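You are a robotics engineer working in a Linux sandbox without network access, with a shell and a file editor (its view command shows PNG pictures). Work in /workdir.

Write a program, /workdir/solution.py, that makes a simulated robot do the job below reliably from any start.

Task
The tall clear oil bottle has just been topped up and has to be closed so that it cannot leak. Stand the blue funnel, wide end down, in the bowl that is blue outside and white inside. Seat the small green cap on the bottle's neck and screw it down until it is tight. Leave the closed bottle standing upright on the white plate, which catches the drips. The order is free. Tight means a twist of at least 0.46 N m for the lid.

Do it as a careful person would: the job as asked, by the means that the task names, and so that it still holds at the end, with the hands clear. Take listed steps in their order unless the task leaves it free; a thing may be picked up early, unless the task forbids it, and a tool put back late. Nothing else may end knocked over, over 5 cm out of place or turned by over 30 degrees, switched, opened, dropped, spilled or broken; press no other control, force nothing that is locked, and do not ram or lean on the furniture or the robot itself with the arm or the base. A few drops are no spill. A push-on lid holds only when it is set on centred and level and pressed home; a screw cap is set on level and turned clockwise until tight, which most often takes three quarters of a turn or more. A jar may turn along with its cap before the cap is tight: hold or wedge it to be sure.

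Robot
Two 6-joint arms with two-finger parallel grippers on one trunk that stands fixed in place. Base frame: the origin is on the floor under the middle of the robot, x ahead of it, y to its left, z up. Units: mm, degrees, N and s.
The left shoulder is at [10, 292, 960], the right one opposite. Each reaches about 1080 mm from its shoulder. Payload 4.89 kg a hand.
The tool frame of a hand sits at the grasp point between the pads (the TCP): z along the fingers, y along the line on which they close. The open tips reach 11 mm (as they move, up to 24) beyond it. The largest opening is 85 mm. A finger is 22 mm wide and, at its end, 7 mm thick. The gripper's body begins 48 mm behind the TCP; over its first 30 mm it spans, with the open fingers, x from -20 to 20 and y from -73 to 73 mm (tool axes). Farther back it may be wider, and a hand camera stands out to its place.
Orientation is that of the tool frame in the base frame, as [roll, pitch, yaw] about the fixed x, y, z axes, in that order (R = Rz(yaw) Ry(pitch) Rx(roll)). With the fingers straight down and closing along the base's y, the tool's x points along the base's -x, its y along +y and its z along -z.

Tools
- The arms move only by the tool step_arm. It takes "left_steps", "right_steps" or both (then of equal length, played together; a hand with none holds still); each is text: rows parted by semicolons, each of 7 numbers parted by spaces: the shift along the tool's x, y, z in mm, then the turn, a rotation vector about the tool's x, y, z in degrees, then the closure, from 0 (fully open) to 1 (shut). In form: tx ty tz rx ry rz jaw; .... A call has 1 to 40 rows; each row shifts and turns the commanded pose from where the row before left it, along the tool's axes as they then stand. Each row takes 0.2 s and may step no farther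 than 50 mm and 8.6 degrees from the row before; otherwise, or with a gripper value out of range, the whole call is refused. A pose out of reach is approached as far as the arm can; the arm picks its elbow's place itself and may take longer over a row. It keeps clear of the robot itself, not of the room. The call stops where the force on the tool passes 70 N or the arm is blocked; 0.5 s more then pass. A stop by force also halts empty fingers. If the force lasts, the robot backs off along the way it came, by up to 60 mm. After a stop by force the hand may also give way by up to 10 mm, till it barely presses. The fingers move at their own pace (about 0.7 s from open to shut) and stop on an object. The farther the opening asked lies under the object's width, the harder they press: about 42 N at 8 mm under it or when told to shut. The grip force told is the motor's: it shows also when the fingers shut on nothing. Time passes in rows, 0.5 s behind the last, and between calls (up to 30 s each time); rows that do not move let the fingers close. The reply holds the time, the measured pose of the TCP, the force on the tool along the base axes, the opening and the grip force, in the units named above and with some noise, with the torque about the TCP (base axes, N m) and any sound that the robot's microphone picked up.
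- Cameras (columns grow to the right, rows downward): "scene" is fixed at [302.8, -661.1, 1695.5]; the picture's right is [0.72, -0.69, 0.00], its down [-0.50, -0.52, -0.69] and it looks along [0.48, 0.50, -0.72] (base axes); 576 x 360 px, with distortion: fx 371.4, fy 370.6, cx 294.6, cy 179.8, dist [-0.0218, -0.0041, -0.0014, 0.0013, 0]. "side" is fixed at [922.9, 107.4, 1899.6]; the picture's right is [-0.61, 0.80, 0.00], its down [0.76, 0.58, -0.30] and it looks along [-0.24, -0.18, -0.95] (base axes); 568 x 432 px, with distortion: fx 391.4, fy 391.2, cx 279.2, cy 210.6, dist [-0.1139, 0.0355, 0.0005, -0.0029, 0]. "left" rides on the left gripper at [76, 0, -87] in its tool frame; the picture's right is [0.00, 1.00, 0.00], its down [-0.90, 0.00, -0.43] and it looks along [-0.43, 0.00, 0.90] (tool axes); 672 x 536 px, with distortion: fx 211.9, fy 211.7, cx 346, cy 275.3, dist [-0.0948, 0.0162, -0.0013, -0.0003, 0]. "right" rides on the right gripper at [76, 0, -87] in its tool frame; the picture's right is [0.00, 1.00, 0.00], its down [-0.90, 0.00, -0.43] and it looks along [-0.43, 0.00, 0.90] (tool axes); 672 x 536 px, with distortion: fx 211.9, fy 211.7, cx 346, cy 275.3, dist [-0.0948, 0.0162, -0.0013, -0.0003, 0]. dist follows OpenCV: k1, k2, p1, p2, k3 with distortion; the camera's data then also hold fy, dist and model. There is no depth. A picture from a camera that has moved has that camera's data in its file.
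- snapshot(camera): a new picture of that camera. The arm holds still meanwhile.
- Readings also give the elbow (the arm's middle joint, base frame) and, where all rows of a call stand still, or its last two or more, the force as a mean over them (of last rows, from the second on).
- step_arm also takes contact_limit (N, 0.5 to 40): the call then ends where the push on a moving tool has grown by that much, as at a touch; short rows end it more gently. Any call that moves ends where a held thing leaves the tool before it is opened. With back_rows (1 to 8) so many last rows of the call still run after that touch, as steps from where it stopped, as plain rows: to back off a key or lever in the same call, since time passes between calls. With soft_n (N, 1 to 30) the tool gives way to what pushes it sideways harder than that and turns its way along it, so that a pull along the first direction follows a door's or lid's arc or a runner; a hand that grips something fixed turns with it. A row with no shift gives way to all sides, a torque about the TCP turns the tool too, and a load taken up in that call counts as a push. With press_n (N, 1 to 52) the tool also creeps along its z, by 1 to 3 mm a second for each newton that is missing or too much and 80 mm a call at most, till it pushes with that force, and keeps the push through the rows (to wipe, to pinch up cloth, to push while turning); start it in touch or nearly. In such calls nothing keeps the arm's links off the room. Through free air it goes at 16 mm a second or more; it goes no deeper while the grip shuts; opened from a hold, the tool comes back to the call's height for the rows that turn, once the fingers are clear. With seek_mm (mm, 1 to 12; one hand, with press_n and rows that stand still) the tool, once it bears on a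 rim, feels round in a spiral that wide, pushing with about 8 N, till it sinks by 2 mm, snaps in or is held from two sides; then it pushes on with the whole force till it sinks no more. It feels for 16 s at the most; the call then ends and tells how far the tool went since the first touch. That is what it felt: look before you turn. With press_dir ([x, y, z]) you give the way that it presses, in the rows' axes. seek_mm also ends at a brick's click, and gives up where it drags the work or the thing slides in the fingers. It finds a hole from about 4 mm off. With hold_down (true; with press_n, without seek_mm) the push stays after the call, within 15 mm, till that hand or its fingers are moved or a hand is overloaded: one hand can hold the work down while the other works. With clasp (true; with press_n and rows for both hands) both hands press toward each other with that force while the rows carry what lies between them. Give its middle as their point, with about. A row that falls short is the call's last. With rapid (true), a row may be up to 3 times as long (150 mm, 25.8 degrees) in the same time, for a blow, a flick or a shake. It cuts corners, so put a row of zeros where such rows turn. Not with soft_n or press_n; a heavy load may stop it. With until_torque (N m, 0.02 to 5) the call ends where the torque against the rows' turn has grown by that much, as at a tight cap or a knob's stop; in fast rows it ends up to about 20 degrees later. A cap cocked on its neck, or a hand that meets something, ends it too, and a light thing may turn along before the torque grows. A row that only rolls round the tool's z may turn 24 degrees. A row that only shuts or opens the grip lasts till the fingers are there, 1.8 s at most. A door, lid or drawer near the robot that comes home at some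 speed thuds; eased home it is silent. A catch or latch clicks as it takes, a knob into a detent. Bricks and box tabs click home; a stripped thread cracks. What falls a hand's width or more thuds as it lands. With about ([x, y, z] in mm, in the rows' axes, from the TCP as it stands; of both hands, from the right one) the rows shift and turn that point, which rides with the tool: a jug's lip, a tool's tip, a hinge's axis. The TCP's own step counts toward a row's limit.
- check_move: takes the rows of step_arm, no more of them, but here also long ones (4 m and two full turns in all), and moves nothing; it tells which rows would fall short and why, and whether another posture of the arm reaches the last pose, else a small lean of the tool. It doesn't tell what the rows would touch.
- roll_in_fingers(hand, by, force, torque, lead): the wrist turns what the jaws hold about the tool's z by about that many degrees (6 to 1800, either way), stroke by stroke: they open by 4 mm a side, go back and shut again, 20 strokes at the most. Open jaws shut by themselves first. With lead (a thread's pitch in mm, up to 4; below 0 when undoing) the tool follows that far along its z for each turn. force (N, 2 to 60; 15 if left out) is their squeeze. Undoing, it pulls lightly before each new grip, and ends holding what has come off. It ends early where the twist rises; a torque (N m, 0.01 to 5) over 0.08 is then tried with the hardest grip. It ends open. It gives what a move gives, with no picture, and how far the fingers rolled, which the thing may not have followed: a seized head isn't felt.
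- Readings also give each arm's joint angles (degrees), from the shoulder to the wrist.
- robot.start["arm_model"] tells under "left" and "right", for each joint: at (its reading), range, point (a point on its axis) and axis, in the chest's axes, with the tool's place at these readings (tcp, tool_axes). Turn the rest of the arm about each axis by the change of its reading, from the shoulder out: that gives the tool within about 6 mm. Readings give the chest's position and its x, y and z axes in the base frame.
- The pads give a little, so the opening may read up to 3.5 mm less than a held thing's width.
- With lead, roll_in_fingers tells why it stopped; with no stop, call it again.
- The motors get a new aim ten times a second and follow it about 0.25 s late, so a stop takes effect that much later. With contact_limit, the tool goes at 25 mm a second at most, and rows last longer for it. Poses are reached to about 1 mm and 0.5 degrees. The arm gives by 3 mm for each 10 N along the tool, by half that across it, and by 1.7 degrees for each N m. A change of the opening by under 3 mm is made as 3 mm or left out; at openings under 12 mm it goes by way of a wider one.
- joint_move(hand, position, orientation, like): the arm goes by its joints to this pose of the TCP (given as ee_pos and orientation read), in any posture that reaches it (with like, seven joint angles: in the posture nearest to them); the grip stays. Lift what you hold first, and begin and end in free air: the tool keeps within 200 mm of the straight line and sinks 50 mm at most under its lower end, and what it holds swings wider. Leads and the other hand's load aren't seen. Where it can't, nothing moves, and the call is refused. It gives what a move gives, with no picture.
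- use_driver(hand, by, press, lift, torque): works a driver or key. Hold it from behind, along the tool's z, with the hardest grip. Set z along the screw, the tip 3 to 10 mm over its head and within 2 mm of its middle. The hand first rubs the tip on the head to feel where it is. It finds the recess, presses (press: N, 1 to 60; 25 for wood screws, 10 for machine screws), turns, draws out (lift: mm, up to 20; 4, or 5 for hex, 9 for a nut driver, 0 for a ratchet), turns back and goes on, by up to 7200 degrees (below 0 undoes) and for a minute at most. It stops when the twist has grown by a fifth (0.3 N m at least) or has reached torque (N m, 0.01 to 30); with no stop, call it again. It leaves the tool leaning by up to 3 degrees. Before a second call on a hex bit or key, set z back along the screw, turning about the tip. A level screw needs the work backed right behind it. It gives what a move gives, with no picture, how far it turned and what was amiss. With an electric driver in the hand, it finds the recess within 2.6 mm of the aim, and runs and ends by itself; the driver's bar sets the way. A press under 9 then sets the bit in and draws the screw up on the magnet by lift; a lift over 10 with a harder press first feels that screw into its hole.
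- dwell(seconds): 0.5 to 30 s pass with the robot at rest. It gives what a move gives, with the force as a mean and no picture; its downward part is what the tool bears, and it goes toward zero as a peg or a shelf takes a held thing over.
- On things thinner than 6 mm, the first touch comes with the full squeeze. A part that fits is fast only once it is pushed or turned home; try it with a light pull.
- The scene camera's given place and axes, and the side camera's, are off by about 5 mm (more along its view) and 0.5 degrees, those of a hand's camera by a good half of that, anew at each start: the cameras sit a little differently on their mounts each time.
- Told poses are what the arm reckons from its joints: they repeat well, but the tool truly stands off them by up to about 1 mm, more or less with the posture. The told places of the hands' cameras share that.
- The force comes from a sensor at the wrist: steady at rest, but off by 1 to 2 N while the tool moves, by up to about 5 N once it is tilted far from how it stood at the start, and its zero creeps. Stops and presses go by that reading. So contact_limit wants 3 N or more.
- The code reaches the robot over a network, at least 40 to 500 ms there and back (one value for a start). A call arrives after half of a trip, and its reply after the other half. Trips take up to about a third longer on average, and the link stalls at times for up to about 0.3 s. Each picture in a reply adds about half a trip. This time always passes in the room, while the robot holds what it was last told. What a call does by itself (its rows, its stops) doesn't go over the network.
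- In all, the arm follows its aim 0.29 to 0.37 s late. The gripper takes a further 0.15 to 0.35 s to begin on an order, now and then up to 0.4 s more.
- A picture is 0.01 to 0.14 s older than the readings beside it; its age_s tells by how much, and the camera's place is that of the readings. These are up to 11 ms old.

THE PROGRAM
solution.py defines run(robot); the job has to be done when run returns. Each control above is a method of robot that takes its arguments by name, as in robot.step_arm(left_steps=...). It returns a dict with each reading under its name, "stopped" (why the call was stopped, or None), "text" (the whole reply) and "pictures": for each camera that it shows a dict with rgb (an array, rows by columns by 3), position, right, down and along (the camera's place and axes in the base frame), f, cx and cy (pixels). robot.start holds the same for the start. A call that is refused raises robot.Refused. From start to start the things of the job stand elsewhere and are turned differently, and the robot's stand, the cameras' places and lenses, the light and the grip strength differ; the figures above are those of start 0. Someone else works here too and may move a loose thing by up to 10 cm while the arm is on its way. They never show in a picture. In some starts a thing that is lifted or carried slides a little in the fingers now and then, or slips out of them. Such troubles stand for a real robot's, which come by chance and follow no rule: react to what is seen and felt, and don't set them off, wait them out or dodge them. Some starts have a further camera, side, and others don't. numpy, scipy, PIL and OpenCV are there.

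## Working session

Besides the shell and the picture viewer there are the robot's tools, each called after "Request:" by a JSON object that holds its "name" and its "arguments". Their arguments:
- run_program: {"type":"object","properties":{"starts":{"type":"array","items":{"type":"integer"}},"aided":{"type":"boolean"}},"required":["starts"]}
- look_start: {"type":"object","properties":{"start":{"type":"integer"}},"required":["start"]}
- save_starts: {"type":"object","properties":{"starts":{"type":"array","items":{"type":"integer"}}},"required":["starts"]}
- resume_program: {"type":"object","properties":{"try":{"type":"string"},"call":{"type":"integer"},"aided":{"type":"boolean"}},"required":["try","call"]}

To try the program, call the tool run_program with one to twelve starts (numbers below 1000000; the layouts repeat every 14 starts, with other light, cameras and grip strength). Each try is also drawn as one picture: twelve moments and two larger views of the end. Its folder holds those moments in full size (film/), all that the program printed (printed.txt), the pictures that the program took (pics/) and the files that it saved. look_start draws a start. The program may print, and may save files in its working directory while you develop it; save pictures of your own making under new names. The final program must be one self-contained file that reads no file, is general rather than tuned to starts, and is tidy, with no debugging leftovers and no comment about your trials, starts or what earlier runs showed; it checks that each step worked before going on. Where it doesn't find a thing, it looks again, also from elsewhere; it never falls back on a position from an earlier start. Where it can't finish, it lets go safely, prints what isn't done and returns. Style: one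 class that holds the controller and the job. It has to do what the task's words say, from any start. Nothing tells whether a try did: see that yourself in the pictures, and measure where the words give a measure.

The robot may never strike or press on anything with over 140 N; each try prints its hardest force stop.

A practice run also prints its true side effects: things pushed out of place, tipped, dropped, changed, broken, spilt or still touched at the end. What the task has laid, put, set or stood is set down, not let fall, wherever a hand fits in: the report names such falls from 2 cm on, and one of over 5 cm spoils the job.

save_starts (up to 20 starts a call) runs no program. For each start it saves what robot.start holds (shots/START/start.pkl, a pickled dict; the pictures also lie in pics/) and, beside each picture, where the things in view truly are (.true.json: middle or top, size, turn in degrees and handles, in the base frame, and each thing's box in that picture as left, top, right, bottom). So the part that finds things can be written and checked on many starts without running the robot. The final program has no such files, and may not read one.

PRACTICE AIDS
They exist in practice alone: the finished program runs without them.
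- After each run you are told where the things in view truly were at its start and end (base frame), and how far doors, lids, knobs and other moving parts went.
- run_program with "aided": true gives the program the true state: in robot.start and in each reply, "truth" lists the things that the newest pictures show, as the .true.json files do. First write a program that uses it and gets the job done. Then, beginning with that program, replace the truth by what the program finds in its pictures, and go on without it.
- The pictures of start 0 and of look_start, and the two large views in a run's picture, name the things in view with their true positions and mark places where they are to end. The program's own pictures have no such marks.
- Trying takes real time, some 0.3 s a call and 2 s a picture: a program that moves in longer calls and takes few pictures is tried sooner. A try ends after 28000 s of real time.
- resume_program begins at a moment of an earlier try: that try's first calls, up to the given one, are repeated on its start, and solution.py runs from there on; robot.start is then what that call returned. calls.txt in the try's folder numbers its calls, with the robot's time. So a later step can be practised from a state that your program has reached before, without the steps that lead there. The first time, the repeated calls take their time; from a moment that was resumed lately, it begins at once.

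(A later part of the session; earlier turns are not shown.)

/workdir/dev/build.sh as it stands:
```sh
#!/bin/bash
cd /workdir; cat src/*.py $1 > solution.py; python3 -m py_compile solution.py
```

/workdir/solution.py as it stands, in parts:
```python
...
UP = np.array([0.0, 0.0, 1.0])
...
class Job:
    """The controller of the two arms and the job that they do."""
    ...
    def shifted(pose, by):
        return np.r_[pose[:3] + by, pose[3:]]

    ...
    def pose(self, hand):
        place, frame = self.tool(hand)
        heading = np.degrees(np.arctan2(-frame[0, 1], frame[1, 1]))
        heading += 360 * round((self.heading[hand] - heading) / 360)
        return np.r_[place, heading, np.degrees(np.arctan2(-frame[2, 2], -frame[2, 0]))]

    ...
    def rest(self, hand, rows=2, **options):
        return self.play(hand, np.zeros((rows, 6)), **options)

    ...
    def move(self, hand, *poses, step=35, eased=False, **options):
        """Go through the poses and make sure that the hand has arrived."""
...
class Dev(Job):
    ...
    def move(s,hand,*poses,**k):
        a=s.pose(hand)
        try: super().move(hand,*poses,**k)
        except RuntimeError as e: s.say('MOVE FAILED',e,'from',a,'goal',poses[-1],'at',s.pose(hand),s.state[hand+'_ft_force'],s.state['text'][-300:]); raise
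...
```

```bash
cd /workdir; cat src/20_see.py src/30_find.py; cat dev/wrap.py
```

```text
    # ---------------------------------------------------------------- seeing

    def look(self, camera):
        view = self.develop(self.robot.snapshot(camera=camera)["pictures"][camera])
        if camera in HANDS:
            tcp, frame = self.tool(camera)
            view["position"] = tcp + frame @ self.mount[camera]
        return view

    @staticmethod
    def develop(picture):
        """A picture with maps of how surely each pixel has one of the things' colours."""
        r, g, b = cv2.GaussianBlur(picture["rgb"].astype(np.float32), (0, 0), 0.7).transpose(2, 0, 1)
        least = np.minimum(np.minimum(r, g), b)
        green = (g - np.maximum(r, b)) / (g + 25)
        thin = np.clip(green, -0.04, 0.15)
        ramps = {
            "blue": ((b - np.maximum(r, g)) / (b + 20), 0.05, 0.25),
            "green": (green, 0.01, 0.13),
            "yellow": ((np.minimum(r, 1.3 * g) - b) / (r + 20), 0.42, 0.62),
            "white": (least / np.percentile(least, 99), 0.35, 0.65),
        }
        view = {name: np.clip((values - low) / (high - low), 0, 1).astype(np.float32)
                for name, (values, low, high) in ramps.items()}
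        view["white or blue"] = np.minimum(view["white"] + view["blue"], 1)
        ridge = cv2.GaussianBlur(thin, (0, 0), 0.6) - cv2.GaussianBlur(thin, (0, 0), 3.5)
        solid = cv2.dilate(cv2.erode(view["green"], np.ones((13, 13))), np.ones((23, 23)))
        view["ring"] = np.tanh(ridge / 0.04) * (1 - solid)
        return {**picture, **view}

    @staticmethod
    def project(view, points):
        local = (points - view["position"]) @ np.array([view["right"], view["down"], view["along"]]).T
        depth = np.maximum(local[..., 2], 1e-3)
        x, y = np.clip(local[..., 0] / depth, -3, 3), np.clip(local[..., 1] / depth, -3, 3)
        k1, k2, p1, p2, k3 = view.get("dist", np.zeros(5))
        r2 = x * x + y * y
        bend = 1 + r2 * (k1 + r2 * (k2 + r2 * k3))
        u = x * bend + 2 * p1 * x * y + p2 * (r2 + 2 * x * x)
        v = y * bend + 2 * p2 * x * y + p1 * (r2 + 2 * y * y)
        return np.stack([view["f"] * u + view["cx"], view.get("fy", view["f"]) * v + view["cy"]], -1)

    @staticmethod
    def sample(image, pixels):
        return map_coordinates(image, [pixels[..., 1], pixels[..., 0]], order=1)

    @staticmethod
    def circle(height, radius, count):
        angles = np.linspace(0, 2 * np.pi, count, endpoint=False)
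        return np.c_[radius * np.cos(angles), radius * np.sin(angles), np.full(count, height)]

    @staticmethod
    def grid(middle, reach, step):
        offsets = np.arange(-round(reach / step), round(reach / step) + 1) * step
        dx, dy = np.meshgrid(offsets, offsets)
        return middle + np.c_[dx.ravel(), dy.ravel(), np.zeros(dx.size)]

    def cloud(self, thing):
        return np.vstack([self.circle(height, radius, 48) for height, radius in LOOKS[thing][1]])

    def outline(self, view, cloud, count):
        """Points of a convex body that lie evenly along its outline, their pixels and normals."""
        pixels = self.project(view, cloud)
        hull = cv2.convexHull(pixels.astype(np.float32), returnPoints=False).ravel()
        hull = np.r_[hull, hull[0]]
        run = np.r_[0, np.cumsum(np.linalg.norm(np.diff(pixels[hull], axis=0), axis=1))]
        stops = np.linspace(0, run[-1], count, endpoint=False)
        points = np.column_stack([np.interp(stops, run, values) for values in cloud[hull].T])
        pixels = self.project(view, points)
        normals = (np.roll(pixels, -1, 0) - np.roll(pixels, 1, 0))[:, ::-1] * [1, -1]
        return points, pixels, normals / (np.linalg.norm(normals, axis=1, keepdims=True) + 1e-9)

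    def match(self, thing, view, places, slack):
        """For each place, the share of the outline with the thing's colour inside and not outside."""
        image, cloud = view[LOOKS[thing][0]], self.cloud(thing)
        inner = cloud.mean(0) + 0.8 * (cloud[::6] - cloud.mean(0))
        filled = self.sample(image, self.project(view, places[:, None] + inner)).mean(1)
        scores = np.zeros(len(places))
        for index in np.flatnonzero(filled > 0.2):
            _, pixels, normals = self.outline(view, cloud + places[index], 32)
            margin = max(1.5, slack * view["f"] / ((cloud.mean(0) + places[index] - view["position"])
                                                   @ view["along"]))
            inside, outside = self.sample(image, np.stack([pixels - margin * normals, pixels + margin * normals]))
            scores[index] = np.mean(inside * (1 - outside) - 0.3 * outside * (1 - inside))
        return scores

    def search(self, thing, views, middle, reach, away_from=None):
        """The place within reach of the middle where the thing shows best, and how well it shows."""
        step = 6.0 if thing == "cap" else 12.0
        for slack in (step * 0.8, step * 0.5):
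            places = self.grid(middle, reach, step)
            places = places[places[:, 0] < max(FARTHEST, middle[0])]
            if away_from is not None:
                places = places[self.apart(places, away_from) > 120]
            if not len(places):
                return middle, 0.0
            scores = np.array([self.match(thing, view, places, slack) for view in views])
            best = np.argmax(scores.sum(0))
            middle, reach, step = places[best], step, step / 4
        return middle, scores[:, best].max()

    def fit(self, thing, view, place, doubt=2.0):
        """Fit the thing's outline to the edges in one picture; doubt is that of its height.

        Gives the place and the share of the outline that lies on an edge.
        """
        image, cloud, level, swell = view[LOOKS[thing][0]], self.cloud(thing), place[2], 0.0
        for span in (7, 4, 3):
            points, pixels, normals = self.outline(view, cloud + place, 96)
            offsets = np.arange(-span, span + 0.01, 0.5) + swell
            profiles = self.sample(image, pixels[:, None] + offsets[:, None] * normals[:, None])
            drops = np.maximum(-np.diff(profiles, axis=1), 0)
            seen = profiles[:, :2].mean(1) - profiles[:, -2:].mean(1) > 0.5
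            if seen.sum() < 12:
                return place, 0.0
            edges = (drops @ (offsets[:-1] + 0.25))[seen] / drops.sum(1)[seen]

            def misfit(guess):
                moved = self.project(view, points[seen] + guess[:3]) - pixels[seen]
                return np.r_[(moved * normals[seen]).sum(1) + guess[3] - edges,
                             3 * (place[2] + guess[2] - level) / doubt, 3 * guess[3] / 0.6]

            result = least_squares(misfit, np.zeros(4), loss="soft_l1", f_scale=0.7)
            place, swell = place + result.x[:3], result.x[3]
        return place, np.sum(np.abs(result.fun[:-2]) < 1.2) / 96

    def match_ring(self, view, places):
        """For each place of the open bottle, how well the green ring on its neck shows."""
        return self.sample(view["ring"], self.project(view, places[:, None] + self.circle(RING, RING_RADIUS, 48))).mean(1)

    def find_ring(self, view, place, reach):
        """The bottle's place by the ring on its neck, rather near than far, and how well that shows."""
        for step in (1.5, 0.2):
            places = self.grid(place, reach, step)
            scores = self.match_ring(view, places)
            best = np.argmax(scores - self.apart(places, place) / 1500)
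            place, reach = places[best], 2.0
        return place, scores[best]

    def find_tab(self, sightings):
        """The direction of the funnel's tab, from pairs of a view and the funnel's place in it."""
        around = self.circle(2, TAB_RADIUS, 72)
        blue, weight = np.zeros(72), np.full(72, 0.3)
        for view, place in sightings:
            cone, spout = (cv2.convexHull(self.project(view, self.cloud(part) + place).astype(np.float32))
                           for part in ("funnel", "spout"))
            pixels = self.project(view, around + place)
            free = np.array([max(cv2.pointPolygonTest(hull, tuple(pixel), True) for hull in (cone, spout)) < -2
                             for pixel in pixels])
            blue += free * self.sample(view["blue"], pixels)
            weight += free
        share = (blue + 0.3 * 0.4) / weight
        band = sum(np.roll(share, k) for k in (-1, 0, 1)) / 3
        score = band - 0.5 * np.minimum(np.roll(band, 4), np.roll(band, -4)) * (band > 0.45)
        score = sum(np.roll(score, k) * (0.05 if k else 1) for k in range(-5, 6))
        return around[np.argmax(score)] / TAB_RADIUS * [1, 1, 0]

    def cover(self, view, clouds, corner, size):
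        """How much of each pixel of a window the convex bodies cover."""
        drawn = np.zeros((size, size), np.uint8)
        for cloud in clouds:
            hull = cv2.convexHull(np.int32(16 * (self.project(view, cloud) - corner)))
            cv2.fillConvexPoly(drawn, hull, 255, cv2.LINE_AA, 4)
        return drawn / 255

    def find_lean(self, views, bowl):
        """The place and the axis of the funnel in the bowl, by the blue that shows over the bowl's rim."""
        windows = []
        for view in views:
            around = self.project(view, np.vstack([self.circle(height, 85, 12) for height in (20, 190)]) + bowl)
            corner, size = around.min(0).round(), int(min(np.ptp(around, axis=0).max(), 500))
            blue = cv2.warpAffine(view["blue"], np.c_[np.eye(2), -corner], (size, size))
            outer = self.cover(view, [1.12 * self.cloud("filled") - 10 * UP + bowl], corner, size)
            inner = self.cover(view, [self.circle(67, 72, 48) + bowl], corner, size)
            windows.append((view, corner, size, (1 - outer + inner) * (1 - 2 * blue)))

        def placed(guess):
            turn = Rotation.from_rotvec([*guess[3:], 0], degrees=True)
            return bowl + guess[:3] + (FUNNEL_SEAT + 30) * UP - 30 * turn.apply(UP), turn

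        def misfit(guess):
            foot, turn = placed(guess)
            clouds = [turn.apply(self.cloud(part)[::2]) + foot for part in ("funnel", "spout")]
            return sum(np.sum(weights * self.cover(view, clouds, corner, size)) / size
                       for view, corner, size, weights in windows)

        starts = np.array([(0, 0, 0, 0, 0), *((0, 0, -12, *tilt[:2]) for tilt in self.circle(0, 25, 4))])
        tries = [minimize(misfit, start, method="Nelder-Mead", options={
            "initial_simplex": np.vstack([start, start + 10 * np.eye(5)]), "xatol": 0.5, "fatol": 1}) for start in starts]
        foot, turn = placed(min(tries, key=lambda result: result.fun).x)
        return foot, turn.apply(UP)

    # ---------------------------------------------------------------- finding the things

    def find_things(self, views):
        """Search for each thing near where it last was, then all over; tell which were not found."""
        found = {}
        for thing, least in SURE.items():
            areas = [(self.at[thing], 130)] if thing in self.at else []
            for middle, reach in areas + [((780, -30), 720)]:
                place, score = self.search("filled" if thing == "bowl" else thing, views,
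                                           np.r_[middle[:2], self.table], reach,
                                           found.get("plate") if thing == "bowl" else None)
                if score > least:
                    found[thing] = place
                    break
        self.funnel_in_bowl = "bowl" in found and 0.4 < np.mean(
            [self.sample(view["blue"], self.project(view, self.circle(67, 35, 24) + found["bowl"])) for view in views])
        if self.funnel_in_bowl:
            found["funnel"], self.lean = self.find_lean(views, found["bowl"])
        self.cap_on_neck = False
        if "bottle" in found:
            if "plate" in found and self.apart(found["bottle"], found["plate"]) < 60:
                found["bottle"][2] += PLATE_FLOOR
            place, score = self.search("closed", views, found["bottle"], 60)
            if score > 0.6:
                self.cap_on_neck = True
                found["bottle"], found["cap"] = place, place + CLOSED_CAP * UP
            else:
                places = self.grid(found["bottle"], 45, 2.5)
                scores = sum(self.match("bottle", view, places, 9.6) + self.match_ring(view, places) for view in views)
                found["bottle"] = places[np.argmax(scores)]
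        self.at.update(found)
        self.views = views
        return [thing for thing in BULK if thing not in found]

    def survey(self):
        """Find all five things, from further lookouts if need be."""
        views = []
        for lookout in LOOKOUTS:
            for hand in HANDS:
                self.travel(hand, lookout[hand])
            views += [self.look(hand) for hand in HANDS]
            self.missing = self.find_things(views)
            if not self.missing:
                break
        else:
            self.missing = self.find_things(views + [self.look("scene")])
        self.park()
        corners = [place[:2] + side * FOOT[thing] for thing, place in self.at.items() for side in (-1, 1)]
        corners += [] if self.table_span is None else list(self.table_span)
        if corners:
            self.table_span = np.array([np.min(corners, 0), np.max(corners, 0)])

    def park(self):
        for hand in HANDS:
            self.travel(hand, LOOKOUTS[0][hand])

    @staticmethod
    def apart(a, b):
        return np.linalg.norm(a[..., :2] - b[..., :2], axis=-1)

    def free_spots(self, margin):
        """Places on a grid that are surely on the table, since things were seen all round them."""
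        low, high = self.table_span + [[margin], [-margin]]
        spots = self.grid(np.r_[(low + high) / 2, self.table], (high - low).max() / 2, 15.0)
        return spots[np.all((spots[:, :2] >= low) & (spots[:, :2] <= high), axis=1)]

    def feel_table(self):
        """Touch a bare spot of the table with the fingertips to learn its height."""
        hand, spots = "right", self.free_spots(40)
        room = np.min([self.apart(spots, place) - BULK[thing][0][2] for thing, place in self.at.items()], 0)
        for spot in spots[np.argsort(self.apart(spots, self.pose(hand)) - 4 * np.minimum(room, 110))][:60]:
            low = np.r_[spot + 25 * UP, self.bearing(hand, spot), 90]
            if self.clearance(hand, [self.shifted(low, 60 * UP), low], self.obstacles(hand), 40) > 25:
                break
        else:
            raise RuntimeError("no bare spot of the table is within reach")
        self.opening[hand] = 40
        self.travel(hand, self.shifted(low, 50 * UP))
        touched = self.follow(hand, [self.shifted(low, -70 * UP)], 4, contact_limit=4)
        height = self.pose(hand)[2] - TIPS_AT_40
        self.move(hand, self.shifted(low, 50 * UP))
        if not touched:
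            raise RuntimeError("the table was not felt")
        for place in self.at.values():
            place[2] += height - self.table
        self.table, self.table_felt = height, True

    def locate(self, thing, view, reach=130):
        """The place of a thing in one near picture, searched round where it was last seen."""
        if thing == "bottle" and not self.cap_on_neck:
            place, score = self.find_ring(view, self.at[thing], reach)
            sure = score > 0.27
        else:
            shape = "closed" if thing == "bottle" else thing
            rough = self.search("filled" if thing == "bowl" else shape, [view], self.at[thing], reach)[0]
            fits = [self.fit(shape, view, start, 0.3) for start in (rough, self.at[thing])]
            place, score = max(fits, key=lambda fit: fit[1])
            sure = score > 0.3
        if not sure:
            raise RuntimeError(f"the {thing} is not where it was")
        return place

    def circle_round(self, hand, thing, poses, doubt):
        """Locate a thing from several poses, apart from the error of the camera's mount.

        Gives the place and that error, in the tool's axes.
        """
        height = RING if thing == "bottle" else LOOKS[thing][1][0][0]
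        for _ in range(3):
            rows, seen = [], []
            for pose in poses:
                self.travel(hand, self.shifted(pose, self.at[thing]))
                view = self.look(hand)
                place = self.locate(thing, view)
                if self.apart(place, self.at[thing]) > 25:
                    self.at[thing] = place
                    raise RuntimeError(f"the {thing} has moved")
                ray = place + height * UP - view["position"]
                rows.append(np.c_[np.eye(2), -np.c_[np.eye(2), -ray[:2] / ray[2]] @ self.tool(hand)[1]])
                seen.append(place[:2] - (place[2] - self.at[thing][2]) * ray[:2] / ray[2])
            system = np.vstack(rows + [np.c_[np.zeros((3, 2)), np.eye(3) * 0.4 / doubt]])
            wanted = np.r_[np.ravel(seen), np.zeros(3)]
            answer = np.linalg.lstsq(system, wanted, rcond=None)[0]
            self.at[thing] = np.r_[answer[:2], self.at[thing][2]]
            if np.abs(system @ answer - wanted).max() < 1.8:
                return answer[2:]
        raise RuntimeError(f"the looks at the {thing} do not agree")

    def calibrate(self, hand):
        """Learn where the hand's camera truly sits by turning it round a thing."""
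        def cost(thing):
            return self.tries[hand, thing], thing in ("funnel", "cap"), self.apart(self.at[thing], self.pose(hand))

        for thing in sorted(set(self.at) - {"bottle", *self.missing}, key=cost):
            place, top = self.at[thing], BULK[thing][-1][1]
            bearing = self.bearing(hand, place)
            for height, back in ((110, 0), (110, 60), (190, 60), (300, 120)):
                middle = self.backed(np.r_[(top + height) * UP, bearing, 0], back)
                poses = [self.backed(np.r_[top * UP, bearing, 50], height + back / 2)]
                poses += [np.r_[middle[:3], bearing + turn, 90] for turn in (-80, 0, 80)]
                path = [self.shifted(pose, place) for pose in poses]
                if self.clearance(hand, path, self.obstacles(hand)) > 20:
                    self.opening[hand] = OPEN
                    self.tries[hand, thing] += 1
                    self.mount[hand] = self.mount[hand] + self.circle_round(hand, thing, poses, 4.0)
                    self.calibrated.add(hand)
                    return
        raise RuntimeError(f"the {hand} hand finds nothing to check its camera on")



import sys, pickle, time, traceback
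np.set_printoptions(precision=1, suppress=True, linewidth=200)
NAMES={'funnel':'funnel','bowl':'glaze bowl','plate':'plate','cap':'lid','bottle':'sunflower oil bottle'}
class Dev(Job):
    def __init__(s,robot):
        super().__init__(robot); s.T={}; s.n=0; s.recs=[]
    def say(s,*a):
        with open('log.txt','a') as f: print('%.0f'%s.state['time'],*a,file=f)
    def move(s,hand,*poses,**k):
        a=s.pose(hand)
        try: super().move(hand,*poses,**k)
        except RuntimeError as e: s.say('MOVE FAILED',e,'from',a,'goal',poses[-1],'at',s.pose(hand),s.state[hand+'_ft_force'],s.state['text'][-300:]); raise
    def truth(s,k):
        t=s.T.get(NAMES[k])
        if t is None: return np.full(3,np.nan)
        p=np.array(t.get('centre',t.get('top')),float); p[2]=t['foot_top_z'][0] if 'foot_top_z' in t else 740
        if k=='funnel': a=np.radians(t['yaw']); p[:2]-=10*np.array([np.cos(a),np.sin(a)])
        return p
    def tr(s,k):
        t=s.T.get(NAMES[k],{}); return f"{k}:{s.truth(k)} yaw {t.get('yaw')} tilt {t.get('tilt')}"
    def look(s,camera):
        r=s.robot.snapshot(camera=camera); s.n+=1
        for t in r.get('truth',[]): s.T[t['name']]=t
        real=s.robot
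        class R:
            snapshot=staticmethod(lambda camera: r)
        s.robot=R
        try: v=super().look(camera)
        finally: s.robot=real
        s.recs.append(dict(n=s.n,cam=camera,time=s.state['time'],T={k:dict(t) for k,t in s.T.items()},position=v['position'],tool=s.tool(camera) if camera in HANDS else None,at={k:p.copy() for k,p in s.at.items()},load=dict(s.load),caller=[f.name for f in traceback.extract_stack()[-5:-1]]))
        pickle.dump(s.recs,open('recs.pkl','wb'))
        return v
    def find_things(s,views):
        m=super().find_things(views)
        s.say('survey',' '.join(f'{k}{(v-s.truth(k))[:2] if s.T else v}' for k,v in s.at.items()),'missing',m,'on neck',s.cap_on_neck,'|',s.tr('funnel') if s.T else '', 'bottle tilt',s.T.get(NAMES['bottle'],{}).get('tilt')); return m
    def feel_table(s): super().feel_table(); s.say('table',round(s.table,1))
    def fit(s,*a,**k):
        p,q=super().fit(*a,**k); s.q=q; return p,q
    def find_ring(s,*a):
        p,q=super().find_ring(*a); s.q=q; return p,q
    def locate(s,thing,view,*a,**k):
        try: p=super().locate(thing,view,*a,**k)
        except RuntimeError: s.say('  locate failed',thing,'q %.2f'%s.q,'look',s.n,s.tr(thing)); raise
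        s.say('  locate',thing,p-s.truth(thing) if s.T else p,'q %.2f'%s.q,'look',s.n); return p
    def circle_round(s,hand,thing,*a):
        e=super().circle_round(hand,thing,*a); s.say('round',hand,thing,'err',s.at[thing]-s.truth(thing),'mount',e); return e
    def find_tab(s,g):
        a=super().find_tab(g); s.say('tab %.0f'%np.degrees(np.arctan2(a[1],a[0])),'true',s.T.get('funnel',{}).get('yaw')); return a
    def close_in(s,thing,hand,grasp,o):
        s.say('close_in',thing,hand,grasp); return super().close_in(thing,hand,grasp,o)
    def grip(s,hand,part):
        try: super().grip(hand,part)
        finally: s.say('grip',hand,part,s.state[hand+'_grip_width'],s.state[hand+'_grasp_force'],s.pose(hand))
    def cap_depth(s):
        p=super().cap_depth(); tcp,R=s.tool('right'); s.say('cap in hand %.1f'%p,'true',R.T@(s.truth('cap')-tcp),s.T.get('lid',{}).get('tilt')); return p
    def find_lean(s,*a):
        f,ax=super().find_lean(*a); s.say('lean %.0f dir %.0f'%(np.degrees(np.arccos(ax[2])),np.degrees(np.arctan2(ax[1],ax[0]))),'true',s.T.get('funnel',{}).get('tilt')); return f,ax
    def release(s,hand,*a,**k):
        s.say('release',hand,s.pose(hand),s.load[hand],s.state[hand+'_ft_force']); super().release(hand,*a,**k)
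    def line_up_funnel(s,hand):
        tab=s.tab; bias=s.bias; super().line_up_funnel(hand); s.say('shift true %.1f'%((s.truth('bowl')-s.truth('funnel'))@tab)); f=s.pose(hand)[:3]+s.load[hand][1]; s.say('lined up; foot err',f-s.truth('funnel'),'offset',s.load[hand][1],'bias %.1f'%bias,'tab %.0f'%np.degrees(np.arctan2(tab[1],tab[0])),s.tr('funnel'),s.tr('bowl'))
    def touch_down(s,hand,*a):
        r=super().touch_down(hand,*a); s.say('touch',hand,s.pose(hand),bool(r),s.state[hand+'_ft_force']); return r
    def carry_bottle(s,plan,**k):
        s.say('carry',plan[0],plan[1][1],plan[1][2],plan[1][3]); return super().carry_bottle(plan,**k)
    def let_go(s):
        s.say('SETBACK',sys.exc_info()[1],'|',s.load,{h:s.state[h+'_grip_width'] for h in HANDS},[s.tr(k) for k in ('cap','funnel','bottle')]); super().let_go()
    def roll(s,hand,angle,*a,**k):
        r=super().roll(hand,angle,*a,**k); s.say('  roll %.0f'%r,'z',s.state[hand+'_ee_pos'][2],'Mz',s.state[hand+'_wrist_torque'][2],'F',s.state[hand+'_ft_force']); return r
    def play(s,hand,rows,**k):
        r=super().play(hand,rows,**k)
        extra=[l[:170] for l in s.state['text'].split('\n') if not l.startswith(('left_','right_','time','chest','head','left joints','right joints','stops so far')) and 'changed by as much' not in l]
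        if extra: s.say('!!',hand,extra)
        if 'press_n' in k and not np.any(rows): s.say('press',k,s.pose(hand),s.state[hand+'_ft_force'])
        return r
def run(robot):
    t=time.process_time(); Dev(robot).run(); print('cpu %.0f'%(time.process_time()-t))
```

```bash
cd /workdir; ls runs | tail -15; cat runs/026_start68/log.txt | cut -c1-220 | head -150
```

```text
023_start59
024_start59
025_start59
026_start57
026_start59
026_start67
026_start68
026_start69
026_start70
026_start71
026_start72
026_start73
026_start74
026_start75
026_start76
3 survey plate[-8.  7.] bowl[-2. -3.] bottle[-12.    4.5] funnel[-2.7 -0.2] cap[nan nan] missing [] on neck False | funnel:[767.7  69.2 740. ] yaw 43.0 tilt 0 bottle tilt 0
18 table 740.9
22 survey plate[-5.  1.] bowl[4. 3.] bottle[ 3.5 -2. ] funnel[ 3.3 -0.2] cap[nan nan] missing [] on neck False | funnel:[767.7  69.2 740. ] yaw 43.0 tilt 0 bottle tilt 0
29   locate bowl [ 1.6 -0.   0.9] q 0.74 look 5
33   locate bowl [0.6 0.4 0.9] q 1.00 look 6
36   locate bowl [-0.2 -0.   0.9] q 1.00 look 7
40   locate bowl [ 0.2 -0.5  0.9] q 1.00 look 8
40 round left bowl err [ 0.5 -0.1  0.9] mount [-0.5 -0.1  1.6]
48   locate plate [ 3.6 -1.   0.9] q 0.89 look 9
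52   locate plate [ 0.8 -2.7  0.9] q 1.00 look 10
56   locate plate [ 1.3 -0.8  0.9] q 1.00 look 11
59   locate plate [-0.6 -0.   0.9] q 1.00 look 12
59 round right plate err [-0.1 -1.5  0.9] mount [ 1.1 -0.8  1.2]
64 close_in funnel left [771.   69.  845.9 -26.3  75. ]
67   locate funnel [0.4 0.1 0.9] q 0.89 look 13
70   locate funnel [ 0.3 -0.   0.9] q 0.88 look 14
73 tab 45 true 43.0
77 grip left spout 18.0 27.6 [768.   69.2 845.6 -25.9  74.9]
83   locate bowl [-0.4 -0.2  0.9] q 0.51 look 15
85   locate bowl [-0.3  0.1  0.9] q 0.52 look 16
85 shift true 10.9
85 lined up; foot err [ 0.3 -0.4  0.5] offset [   1.    -0.4 -106.1] bias 0.3 tab 67 funnel:[867.8 352.9 840. ] yaw 65.0 tilt 0 bowl:[872. 363. 740.] yaw 163.0 tilt None
101 release left [864.6 352.6 901.9  -4.2  74.6] ('funnel', array([   1. ,   -0.4, -106.1])) [-0.4, -1.3, 0.9]
109 lean 2 dir -123 true 0
109 survey plate[-6.1  1.5] bowl[1.7 2.1] bottle[ 4.  -4.5] funnel[5.4 2.3] cap[0. 0.] missing [] on neck False | funnel:[864.8 351.9 796. ] yaw 65.0 tilt 0 bottle tilt 0
113 carry right [ 966.   -42.5 1016.9   22.6   55. ] [ 904.  -150.4 1016.9   17.7   55. ] [ 842.  -258.4 1016.9   11.7   55. ]
113 close_in bottle right [ 966.   -42.5 1002.9   22.6   55. ]
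118   locate bottle [ 0.6 -1.7  0.9] q 0.60 look 19
121   locate bottle [ 1.2 -1.7  0.9] q 0.51 look 20
128 grip right neck 32.3 27.5 [ 963.4  -39.3 1002.7   22.6   54.7]
137 touch right [ 841.7 -258.8 1017.1   11.9   54.9] True [-0.2, 0.9, 1.6]
137 release right [ 841.7 -258.8 1017.1   11.9   54.9] ('bottle', array([  -0.,   -0., -262.])) [-0.2, 0.9, 1.6]
145 lean 2 dir -128 true 0
145 survey plate[-6.1  1.5] bowl[1.7 2.1] bottle[-0.8 -1.8] funnel[4.7 1.1] cap[0. 0.] missing [] on neck False | funnel:[864.8 351.9 796. ] yaw 65.0 tilt 0 bottle tilt 0
149 carry right [ 899.2 -240.8 1016.9   12.1   55. ] [ 878.1 -264.6 1016.9   10.8   55. ] [ 857.  -288.4 1016.9    9.4   55. ]
149 close_in bottle right [ 899.2 -240.8 1002.9   12.1   55. ]
151   locate bottle [ 0.9 -1.4  0.9] q 0.57 look 23
154   locate bottle [ 0.5 -2.   0.9] q 0.51 look 24
161 grip right neck 32.3 28.2 [ 900.7 -241.1 1003.2   12.2   55.1]
166 touch right [ 856.9 -287.3 1019.9    9.6   54.4] True [-0.6, 1.3, 0.8]
166 release right [ 856.9 -287.3 1019.9    9.6   54.4] ('bottle', array([  -0.,   -0., -262.])) [-0.6, 1.3, 0.8]
173 lean 2 dir -129 true 0
173 survey plate[-3.1 -1.5] bowl[1.7 2.1] bottle[-0.6 -1.3] funnel[5.1 1.1] cap[0. 0.] missing [] on neck False | funnel:[864.8 351.9 796. ] yaw 65.0 tilt 0 bottle tilt 0
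178 carry right [ 884.4 -269.3 1016.9   10.4   55. ] [ 870.7 -279.5 1016.9    9.8   55. ] [ 857.  -289.6 1016.9    9.3   55. ]
178 close_in bottle right [ 884.4 -269.3 1002.9   10.4   55. ]
180   locate bottle [ 0.7 -1.3  0.9] q 0.60 look 27
182   locate bottle [-0.2 -2.4  0.9] q 0.52 look 28
189 grip right neck 32.3 28.1 [ 884.3 -270.5 1003.8   10.3   54.9]
195 touch right [ 856.8 -289.9 1003.8    9.8   54.8] True [-0.3, 0.2, -4.9]
195 release right [ 856.8 -289.9 1003.8    9.8   54.8] ('bottle', array([  -0.,   -0., -262.])) [-0.3, 0.2, -4.9]
203 lean 1 dir -118 true 0
203 survey plate[-3.1 -1.5] bowl[1.7 2.1] bottle[-0.2 -1.9] funnel[5.3 1.2] cap[1.5 0. ] missing [] on neck False | funnel:[864.8 351.9 796. ] yaw 65.0 tilt 0 bottle tilt 0
211   locate cap [ 0.2 -2.9  0.9] q 1.00 look 31
215   locate cap [-1.1 -0.5  0.9] q 1.00 look 32
218   locate cap [-0.7 -2.   0.9] q 0.98 look 33
218 round right cap err [ 0.6 -1.2  0.9] mount [-1.4  0.2 -0.6]
219   locate cap [-1.2 -2.6  0.9] q 0.82 look 34
226 grip right cap 36.3 27.0 [ 780.9 -151.2  765.4   20.6   90.2]
226 cap in hand 27.6 true [ 0.3  1.4 25.4] 0
233   locate bottle [-0.4 -2.1  0.9] q 0.39 look 36
237   locate bottle [-0.2 -1.7  0.9] q 0.42 look 37
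240   locate bottle [-0.2 -1.9  0.9] q 0.37 look 38
248 grip left shoulder 60.1 28.1 [ 857.7 -289.5  961.4  -41.4   19.9]
250   locate bottle [-1.2 -1.7  0.9] q 0.39 look 39
255   locate bottle [-0.6 -2.4  0.9] q 0.42 look 40
260   locate bottle [ 0.7 -2.   0.9] q 0.57 look 41
260 round right bottle err [-0.3 -1.8  0.9] mount [-0.8  0.  -0.3]
262 cap in hand 18.7 true [ 0.4 -1.1 14.9] 0
269 touch right [ 858.  -290.4 1028.4  166.7   90. ] True [0.3, -0.1, 0.5]
271 press {'press_n': 9} [ 858.4 -290.3 1028.3  166.7   90. ] [-1.9, 0.2, 9.1]
277 !! right ['the right tool went since the first touch: [-2.5, 0.5, -11.3]', 'stopped in row 8 (right hand): it sank and bears again, or is held from two sides; the commanded pose is now the measured one']
277 press {'press_n': 9, 'seek_mm': 4} [ 855.7 -290.  1017.1  166.7   90.5] [0.5, -0.6, 1.4]
286 grip right cap 36.1 27.7 [ 857.6 -291.1 1025.3  166.7   90. ]
289   roll 50 z 1024.6 Mz 0.04 F [-0.3, 0.6, 8.9]
292   roll 50 z 1024.0 Mz 0.04 F [-0.7, 0.7, 7.3]
295   roll 50 z 1023.5 Mz 0.02 F [-4.3, 1.4, 6.3]
299   roll 50 z 1023.0 Mz 0.03 F [-2.8, 3.5, 7.5]
301   roll 12 z 1022.9 Mz 0.03 F [-1.9, 3.0, 7.2]
303   roll 12 z 1022.7 Mz 0.04 F [-2.1, 2.9, 8.9]
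305   roll 13 z 1022.6 Mz 0.04 F [-2.5, 2.7, 6.8]
307   roll 11 z 1022.1 Mz 0.2 F [-2.6, 3.3, 7.1]
309   roll 12 z 1022.0 Mz 0.52 F [-2.0, 2.5, 16.6]
311   roll 4 z 1022.0 Mz 0.59 F [-1.7, 2.3, 15.9]
312   roll 2 z 1022.0 Mz 0.64 F [-1.0, 2.4, 15.7]
314   roll 2 z 1022.0 Mz 0.74 F [-0.4, 2.5, 15.3]
314 release right [ 856.7 -290.7 1022.  -100.9   89.8] None [-0.4, 2.5, 15.3]
320 release left [ 857.6 -289.6  963.5  -41.4   19.7] None [-0.3, -2.1, 2.3]
332 lean 2 dir -130 true 0
332 survey plate[-6.1  1.5] bowl[1.7 2.1] bottle[-0.3 -1.8] funnel[5.4 1.7] cap[-0.3 -1.8] missing [] on neck True | funnel:[864.8 351.9 796. ] yaw 65.0 tilt 0 bottle tilt 0
336 carry right [ 857.7 -290.8 1039.9    9.2   85. ] [ 875.3 -385.1 1039.9    2.5   85. ] [ 892.9 -479.5 1039.9   -4.1   85. ]
336 close_in bottle right [ 857.7 -290.8 1007.9    9.2   85. ]
338   locate bottle [-0.9 -1.8  0.9] q 1.00 look 45
340   locate bottle [-1.7 -2.4  0.9] q 1.00 look 46
348 grip right neck 35.6 27.4 [ 856.  -290.9 1008.3    9.1   85.1]
354   locate plate [-0.2 -0.8  0.9] q 0.73 look 47
355   locate plate [-0.1 -0.7  0.9] q 0.74 look 48
360 touch right [ 899.  -482.  1014.6   -4.3   85.1] True [-0.4, -0.4, -3.9]
360 release right [ 899.  -482.  1014.6   -4.3   85.1] ('bottle', array([  -0.,   -0., -267.])) [-0.4, -0.4, -3.9]
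368 lean 2 dir -131 true 0
368 survey plate[-3.1  2.3] bowl[1.7 2.1] bottle[-3.  3.] funnel[6.8 2.6] cap[-2.  1.] missing [] on neck True | funnel:[864.8 351.9 796. ] yaw 65.0 tilt 0 bottle tilt 0
```

```bash
cd /workdir; ls runs/026_start68 runs/026_start68/film; grep -n "" runs/026_start68/calls.txt | sed -n 55,110p | cut -c1-260; grep -h "touch .*\|carry " runs/026_*/log.txt | cut -c1-160 | head -80
```

```text
runs/026_start68:
calls.txt
film
film.png
log.txt
pics
printed.txt
recs.pkl
solution.py

runs/026_start68/film:
00_0s.png
01_22s.png
02_52s.png
03_70s.png
04_94s.png
05_118s.png
06_154s.png
07_180s.png
08_215s.png
09_260s.png
10_328s.png
11_372s.png
55:55 109.6 s snapshot
56:56 112.1 s step_arm
57:57 113.1 s step_arm
58:58 117.8 s step_arm
59:59 118.0 s snapshot
60:60 121.1 s step_arm
61:61 121.3 s snapshot
62:62 124.6 s step_arm
63:63 126.7 s step_arm
64:64 128.3 s step_arm
65:65 129.8 s step_arm
66:66 135.4 s step_arm
67:67 136.9 s step_arm
68:68 139.0 s step_arm
69:69 141.2 s step_arm
70:70 142.3 s step_arm
71:71 144.6 s step_arm
72:72 144.8 s snapshot
73:73 145.1 s snapshot
74:74 147.7 s step_arm
75:75 148.8 s step_arm
76:76 151.3 s step_arm
77:77 151.5 s snapshot
78:78 153.7 s step_arm
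79:79 153.9 s snapshot
80:80 157.1 s step_arm
81:81 159.2 s step_arm
82:82 160.7 s step_arm
83:83 162.1 s step_arm
84:84 164.2 s step_arm
85:85 165.7 s step_arm
86:86 167.5 s step_arm
87:87 169.8 s step_arm
88:88 170.8 s step_arm
89:89 173.3 s step_arm
90:90 173.5 s snapshot
91:91 173.8 s snapshot
92:92 176.4 s step_arm
93:93 177.5 s step_arm
94:94 180.0 s step_arm
95:95 180.2 s snapshot
96:96 182.3 s step_arm
97:97 182.5 s snapshot
98:98 185.8 s step_arm
99:99 187.8 s step_arm
100:100 189.3 s step_arm
101:101 190.8 s step_arm
102:102 192.4 s step_arm
103:103 195.2 s step_arm
104:104 197.2 s step_arm
105:105 199.5 s step_arm
106:106 200.6 s step_arm
107:107 203.0 s step_arm
108:108 203.3 s snapshot
109:109 203.6 s snapshot
110:110 206.2 s step_arm
104 carry left [ 919.5   61.5 1015.7  -22.6   55. ] [ 841.9   16.6 1015.7  -27.3   55. ] [ 764.3  -28.3 1015.7  -32.5   55. ]
124 touch left [ 764.9  -28.3 1004.1  -32.1   55.1] True [1.1, -1.2, -4.9]
193 touch right [ 763.3  -33.3 1026.1  186.4   90. ] True [-1.0, 0.3, 0.0]
240 carry right [ 763.7  -33.4 1038.7   28.8   85. ] [ 791.5 -228.6 1038.7   14.7   85. ] [ 819.3 -423.8 1038.7   -0.3   85. ]
266 touch right [ 820.5 -424.2 1013.    -0.1   84.9] True [-0.7, 0.2, -4.3]
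107 carry left [ 853.5   90.  1016.8  -22.6   55. ] [ 817.    19.6 1016.8  -27.9   55. ] [ 780.5  -50.7 1016.8  -33.2   55. ]
127 touch left [ 780.1  -50.5 1003.5  -33.4   55.3] True [0.7, -1.6, -3.9]
193 touch right [ 779.   -51.4 1026.6  184.3   90.1] True [0.4, 1.9, -0.4]
250 carry right [ 779.3  -54.7 1039.8   26.9   85. ] [ 735.3 -248.9 1039.8   14.2   85. ] [ 691.3 -443.  1039.8   -2.1   85. ]
276 touch right [ 691.7 -436.8 1013.6   -2.3   84.8] True [-0.3, 0.9, -4.3]
113 carry left [ 830.    69.5 1016.9  -24.5   55. ] [ 798.    18.2 1016.9  -28.6   55. ] [ 766.   -33.  1016.9  -32.7   55. ]
132 touch left [ 766.   -32.9 1003.1  -32.5   55.2] True [0.5, 0.6, -4.0]
206 touch right [ 767.7  -33.5 1037.2  186.1   90.2] True [0.2, 0.3, 0.9]
260 carry right [ 764.4  -33.2 1039.9   28.8   85. ] [ 748.7 -261.6 1039.9   13.    85. ] [ 733.  -489.9 1039.9   -5.9   85. ]
290 touch right [ 736.9 -490.9 1014.4   -6.    84.7] True [0.3, -0.6, -5.0]
113 carry right [ 966.   -42.5 1016.9   22.6   55. ] [ 904.  -150.4 1016.9   17.7   55. ] [ 842.  -258.4 1016.9   11.7   55. ]
137 touch right [ 841.7 -258.8 1017.1   11.9   54.9] True [-0.2, 0.9, 1.6]
149 carry right [ 899.2 -240.8 1016.9   12.1   55. ] [ 878.1 -264.6 1016.9   10.8   55. ] [ 857.  -288.4 1016.9    9.4   55. ]
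166 touch right [ 856.9 -287.3 1019.9    9.6   54.4] True [-0.6, 1.3, 0.8]
178 carry right [ 884.4 -269.3 1016.9   10.4   55. ] [ 870.7 -279.5 1016.9    9.8   55. ] [ 857.  -289.6 1016.9    9.3   55. ]
195 touch right [ 856.8 -289.9 1003.8    9.8   54.8] True [-0.3, 0.2, -4.9]
269 touch right [ 858.  -290.4 1028.4  166.7   90. ] True [0.3, -0.1, 0.5]
336 carry right [ 857.7 -290.8 1039.9    9.2   85. ] [ 875.3 -385.1 1039.9    2.5   85. ] [ 892.9 -479.5 1039.9   -4.1   85. ]
360 touch right [ 899.  -482.  1014.6   -4.3   85.1] True [-0.4, -0.4, -3.9]
118 touch right [ 792.2  -91.  1026.6  181.3   89.9] True [0.5, 1.6, 0.0]
171 carry right [ 792.8  -90.9 1039.2   24.2   85. ] [ 794.3 -249.7 1039.2   13.1   85. ] [ 795.7 -408.5 1039.2    0.9   85. ]
196 touch right [ 796.1 -408.6 1013.2    1.3   85. ] True [0.2, 1.6, -4.6]
115 carry left [ 887.5   43.  1016.2  -24.5   55. ] [ 835.2   -8.5 1016.2  -28.9   55. ] [ 782.8  -60.  1016.2  -33.6   55. ]
137 touch left [ 782.8  -59.4 1003.3  -33.6   55.1] True [0.8, -0.8, -6.1]
211 touch right [ 786.1  -58.1 1026.1  183.8   90.1] True [-0.2, -0.9, 0.1]
268 carry right [ 783.9  -58.  1039.2   26.6   85. ] [ 769.5 -261.5 1039.2   12.6   85. ] [ 755.1 -465.  1039.2   -3.7   85. ]
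294 touch right [ 756.  -464.6 1013.7   -3.4   85.1] True [0.2, 0.0, -4.6]
128 carry left [ 921.    58.  1015.5  -22.8   55. ] [ 762.7  -29.7 1015.5  -32.6   55. ] [ 762.7  -29.7 1015.5  -32.6   55. ]
152 touch left [ 762.6  -28.9 1004.1  -32.5   54.9] True [0.7, 1.7, -5.0]
237 touch right [ 762.8  -34.1 1025.4  186.    89.8] True [-0.3, 0.4, -0.1]
298 carry right [ 760.2  -37.1 1038.5   28.7   85. ] [ 787.4 -233.  1038.5   14.4   85. ] [ 814.7 -428.8 1038.5   -0.7   85. ]
328 touch right [ 816.3 -422.6 1013.8   -0.7   84.9] True [-0.5, 0.5, -4.6]
108 carry left [ 874.5   83.  1016.5  -22.5   55. ] [ 825.9   13.6 1016.5  -27.9   55. ] [ 777.4  -55.7 1016.5  -33.5   55. ]
127 touch left [ 777.5  -54.7 1009.7  -33.6   54.8] True [-0.8, -2.5, -6.9]
197 touch right [ 771.7  -55.1 1019.9  184.7   90.1] True [-0.3, 0.3, 0.6]
256 carry right [ 769.   -55.  1039.5   27.2   85. ] [ 766.2 -236.7 1039.5   14.6   85. ] [ 763.4 -418.3 1039.5    0.1   85. ]
282 touch right [ 764.9 -415.6 1013.4   -0.1   85.3] True [-0.9, -0.8, -5.7]
142 carry left [ 862.    89.  1016.3  -22.4   55. ] [ 812.8   35.2 1016.3  -27.1   55. ] [ 763.7  -18.6 1016.3  -31.9   55. ]
164 touch left [ 762.5  -18.3 1003.2  -31.9   55.2] True [2.1, 1.0, -2.8]
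246 touch right [ 759.5  -22.4 1025.7  187.2   89.7] True [-1.4, -0.5, 0.0]
303 carry right [ 760.3  -19.6 1039.3   29.8   85. ] [ 727.5 -228.1 1039.3   16.    85. ] [ 694.7 -436.7 1039.3   -1.5   85. ]
333 touch right [ 694.2 -436.  1014.4   -1.5   84.8] True [-0.1, 0.3, -4.7]
101 carry right [ 641.5  -76.5 1017.2   30.6   55. ] [ 644.1  -40.6 1017.2   33.    55. ] [ 646.8   -4.7 1017.2   35.3   55. ]
120 touch right [ 646.6   -4.5 1004.2   35.6   55.1] True [0.2, 0.6, -5.9]
190 touch right [ 641.6   -0.4 1022.4  191.7   90.1] True [-0.3, 0.2, 1.4]
247 carry right [ 638.7   -3.6 1040.2   35.7   85. ] [ 733.8 -243.7 1040.2   14.7   85. ] [ 828.9 -483.8 1040.2   -4.7   85. ]
274 touch right [ 826.9 -485.2 1015.2   -5.    85.4] True [0.2, 0.1, -4.4]
115 carry right [ 915.5  -53.  1016.3   23.2   55. ] [ 851.2  -64.6 1016.3   24.2   55. ] [ 787.   -76.2 1016.3   25.3   55. ]
136 touch right [ 787.8  -76.6 1002.6   25.3   55. ] True [1.6, -0.8, -5.7]
209 touch right [ 786.   -79.  1036.3  182.4   90. ] True [0.8, 1.2, 1.1]
277 carry right [ 783.1  -79.  1039.3   25.3   85. ] [ 771.8 -337.4 1039.3    6.6   85. ] [ 760.6 -595.8 1039.3  -14.1   85. ]
307 touch right [ 760.  -596.3 1013.5  -13.8   85.1] True [0.1, 1.4, -4.8]
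132 carry right [ 939.   -47.  1016.1   23.    55. ] [ 852.8  -37.9 1016.1   25.8   55. ] [ 766.5  -28.7 1016.1   29.    55. ]
158 touch right [ 766.7  -28.8 1003.3   29.1   54.9] True [-2.1, -0.7, -5.0]
246 touch right [ 769.5  -27.  1037.7  186.6   90.2] True [0.9, -0.1, 0.7]
329 carry right [ 766.6  -26.7 1039.1   29.1   85. ] [ 811.3 -192.  1039.1   16.9   85. ] [ 856.1 -357.2 1039.1    4.5   85. ]
357 touch right [ 856.2 -358.4 1013.6    4.6   85.2] True [-0.6, 0.6, -3.9]
```

```bash
cd /workdir; cp solution.py dev/solution_dev_026.py; cat > dev/test_lift.py <<'EOF'


def run(robot):
    np.set_printoptions(precision=1, suppress=True, linewidth=200)
    j=Job(robot); j.opening['right']=0; h='right'; j.heading[h]=20
    def show(tag):
        r=robot.snapshot(camera='right')
        t=[t for t in r['truth'] if 'bottle' in t['name']]
        print(tag, j.state['time'], j.pose(h), j.state[h+'_ft_force'], j.state[h+'_wrist_torque'], j.state[h+'_grip_width'], t)
    j.rest(h,3); show('gripped')
    p=j.pose(h)
    for k in range(4):
        j.move(h, j.shifted(p,(k+1)*3.5*UP), step=6); show('lift')
    for k in range(6):
        j.move(h, j.shifted(p,14*UP+(k+1)*np.array([-10,-18,0])), step=18); show('go')
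EOF
dev/build.sh dev/test_lift.py
```

```text
(no output)
```

Request:
{"name": "resume_program", "arguments": {"try": "026_start68", "call": 64, "aided": true}}

```text
start 68: the program ran to its end; ended at 146 s after 22 calls; force stops 0; side effects: oil bottle is still touched; picture: runs/027_start68/film.png
truly, at the start (base frame, mm): funnel middle [775.0, 76.0, 802.0], turned 43.0 degrees; glaze bowl top [872.0, 363.0, 748.0], turned 163.0 degrees; sunflower oil bottle middle [962.0, -38.0, 876.0], turned -47.0 degrees; plate top [899.0, -481.0, 746.0], turned -9.0 degrees
truly, at the end (base frame, mm): funnel middle [869.0, 361.0, 859.0], turned 65.0 degrees; glaze bowl top [870.0, 361.0, 748.0], turned 165.0 degrees; sunflower oil bottle middle [933.0, -104.0, 879.0], turned -45.0 degrees; plate top [899.0, -481.0, 746.0], turned -9.0 degrees; lid middle [780.0, -150.0, 749.0], turned -90.0 degrees; small piece of dough middle [1181.0, -50.0, 749.0]; small ridged block middle [1214.0, -124.0, 746.0], turned -115.0 degrees; side plate middle [899.0, -481.0, 750.0], turned -9.0 degrees; steel tray middle [1226.0, -294.0, 761.0], turned -91.0 degrees
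: [80.0, 80.0, 273.0], 'yaw': -47.0, 'tilt': 0, 'foot_top_z': [740.0, 1013.0]}]
lift 131.4 [ 964.   -38.9 1003.7   22.6   55.1] [0.0, -0.5, -7.4] [0.03, -0.02, 0.04] 31.9 [{'name': 'sunflower oil bottle', 'centre': [962.0, -36.0, 877.0], 'size': [80.0, 80.0, 273.0], 'yaw': -47.0, 'tilt': 1, 'foot_top_z': [739.0, 1015.0]}]
lift 133.0 [ 962.6  -39.7 1014.2   22.7   54.6] [-0.5, 0.7, 0.7] [0.35, 0.03, 0.09] 31.2 [{'name': 'sunflower oil bottle', 'centre': [962.0, -35.0, 877.0], 'size': [80.0, 80.0, 273.0], 'yaw': -47.0, 'tilt': 1, 'foot_top_z': [739.0, 1015.0]}]
lift 134.4 [ 963.4  -38.9 1014.    22.6   54.6] [-1.8, 1.5, 4.8] [0.32, 0.16, 0.05] 30.8 [{'name': 'sunflower oil bottle', 'centre': [962.0, -35.0, 877.0], 'size': [80.0, 80.0, 273.0], 'yaw': -47.0, 'tilt': 1, 'foot_top_z': [740.0, 1015.0]}]
lift 135.8 [ 964.   -39.6 1014.    22.6   54.8] [-0.8, 1.6, -1.8] [0.32, 0.04, 0.04] 30.8 [{'name': 'sunflower oil bottle', 'centre': [963.0, -37.0, 877.0], 'size': [80.0, 80.0, 273.0], 'yaw': -47.0, 'tilt': 1, 'foot_top_z': [740.0, 1014.0]}]
go 137.4 [ 953.6  -56.9 1014.6   22.6   54.7] [-0.8, -0.8, -6.7] [0.08, 0.0, 0.06] 30.8 [{'name': 'sunflower oil bottle', 'centre': [954.0, -56.0, 878.0], 'size': [80.0, 80.0, 273.0], 'yaw': -47.0, 'tilt': 0, 'foot_top_z': [741.0, 1015.0]}]
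go 139.0 [ 943.7  -75.3 1022.1   22.6   54.4] [-0.3, 1.8, 3.0] [0.22, -0.04, 0.02] 30.4 [{'name': 'sunflower oil bottle', 'centre': [954.0, -66.0, 878.0], 'size': [80.0, 80.0, 273.0], 'yaw': -47.0, 'tilt': 2, 'foot_top_z': [739.0, 1016.0]}]
go 140.6 [ 933.2  -92.9 1022.    22.8   53.9] [-0.7, 2.3, 9.0] [0.58, -0.05, 0.08] 30.8 [{'name': 'sunflower oil bottle', 'centre': [949.0, -75.0, 879.0], 'size': [80.0, 80.0, 273.0], 'yaw': -48.0, 'tilt': 6, 'foot_top_z': [738.0, 1020.0]}]
go 142.2 [ 922.9 -111.4 1020.2   22.7   54.8] [-1.6, 0.2, 14.0] [0.85, 0.11, 0.17] 31.2 [{'name': 'sunflower oil bottle', 'centre': [944.0, -85.0, 880.0], 'size': [80.0, 80.0, 273.0], 'yaw': -48.0, 'tilt': 11, 'foot_top_z': [736.0, 1023.0]}]
go 143.7 [ 913.5 -129.8 1017.1   22.6   55. ] [-3.0, 1.5, 14.7] [0.66, 0.17, 0.05] 31.9 [{'name': 'sunflower oil bottle', 'centre': [939.0, -94.0, 880.0], 'size': [80.0, 80.0, 273.0], 'yaw': -48.0, 'tilt': 15, 'foot_top_z': [734.0, 1025.0]}]
go 145.5 [ 903.3 -147.2 1013.4   23.    55. ] [-2.2, 2.2, 8.0] [0.71, 0.44, 0.24] 32.8 [{'name': 'sunflower oil bottle', 'centre': [933.0, -104.0, 879.0], 'size': [80.0, 80.0, 273.0], 'yaw': -45.0, 'tilt': 20, 'foot_top_z': [733.0, 1025.0]}]
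```

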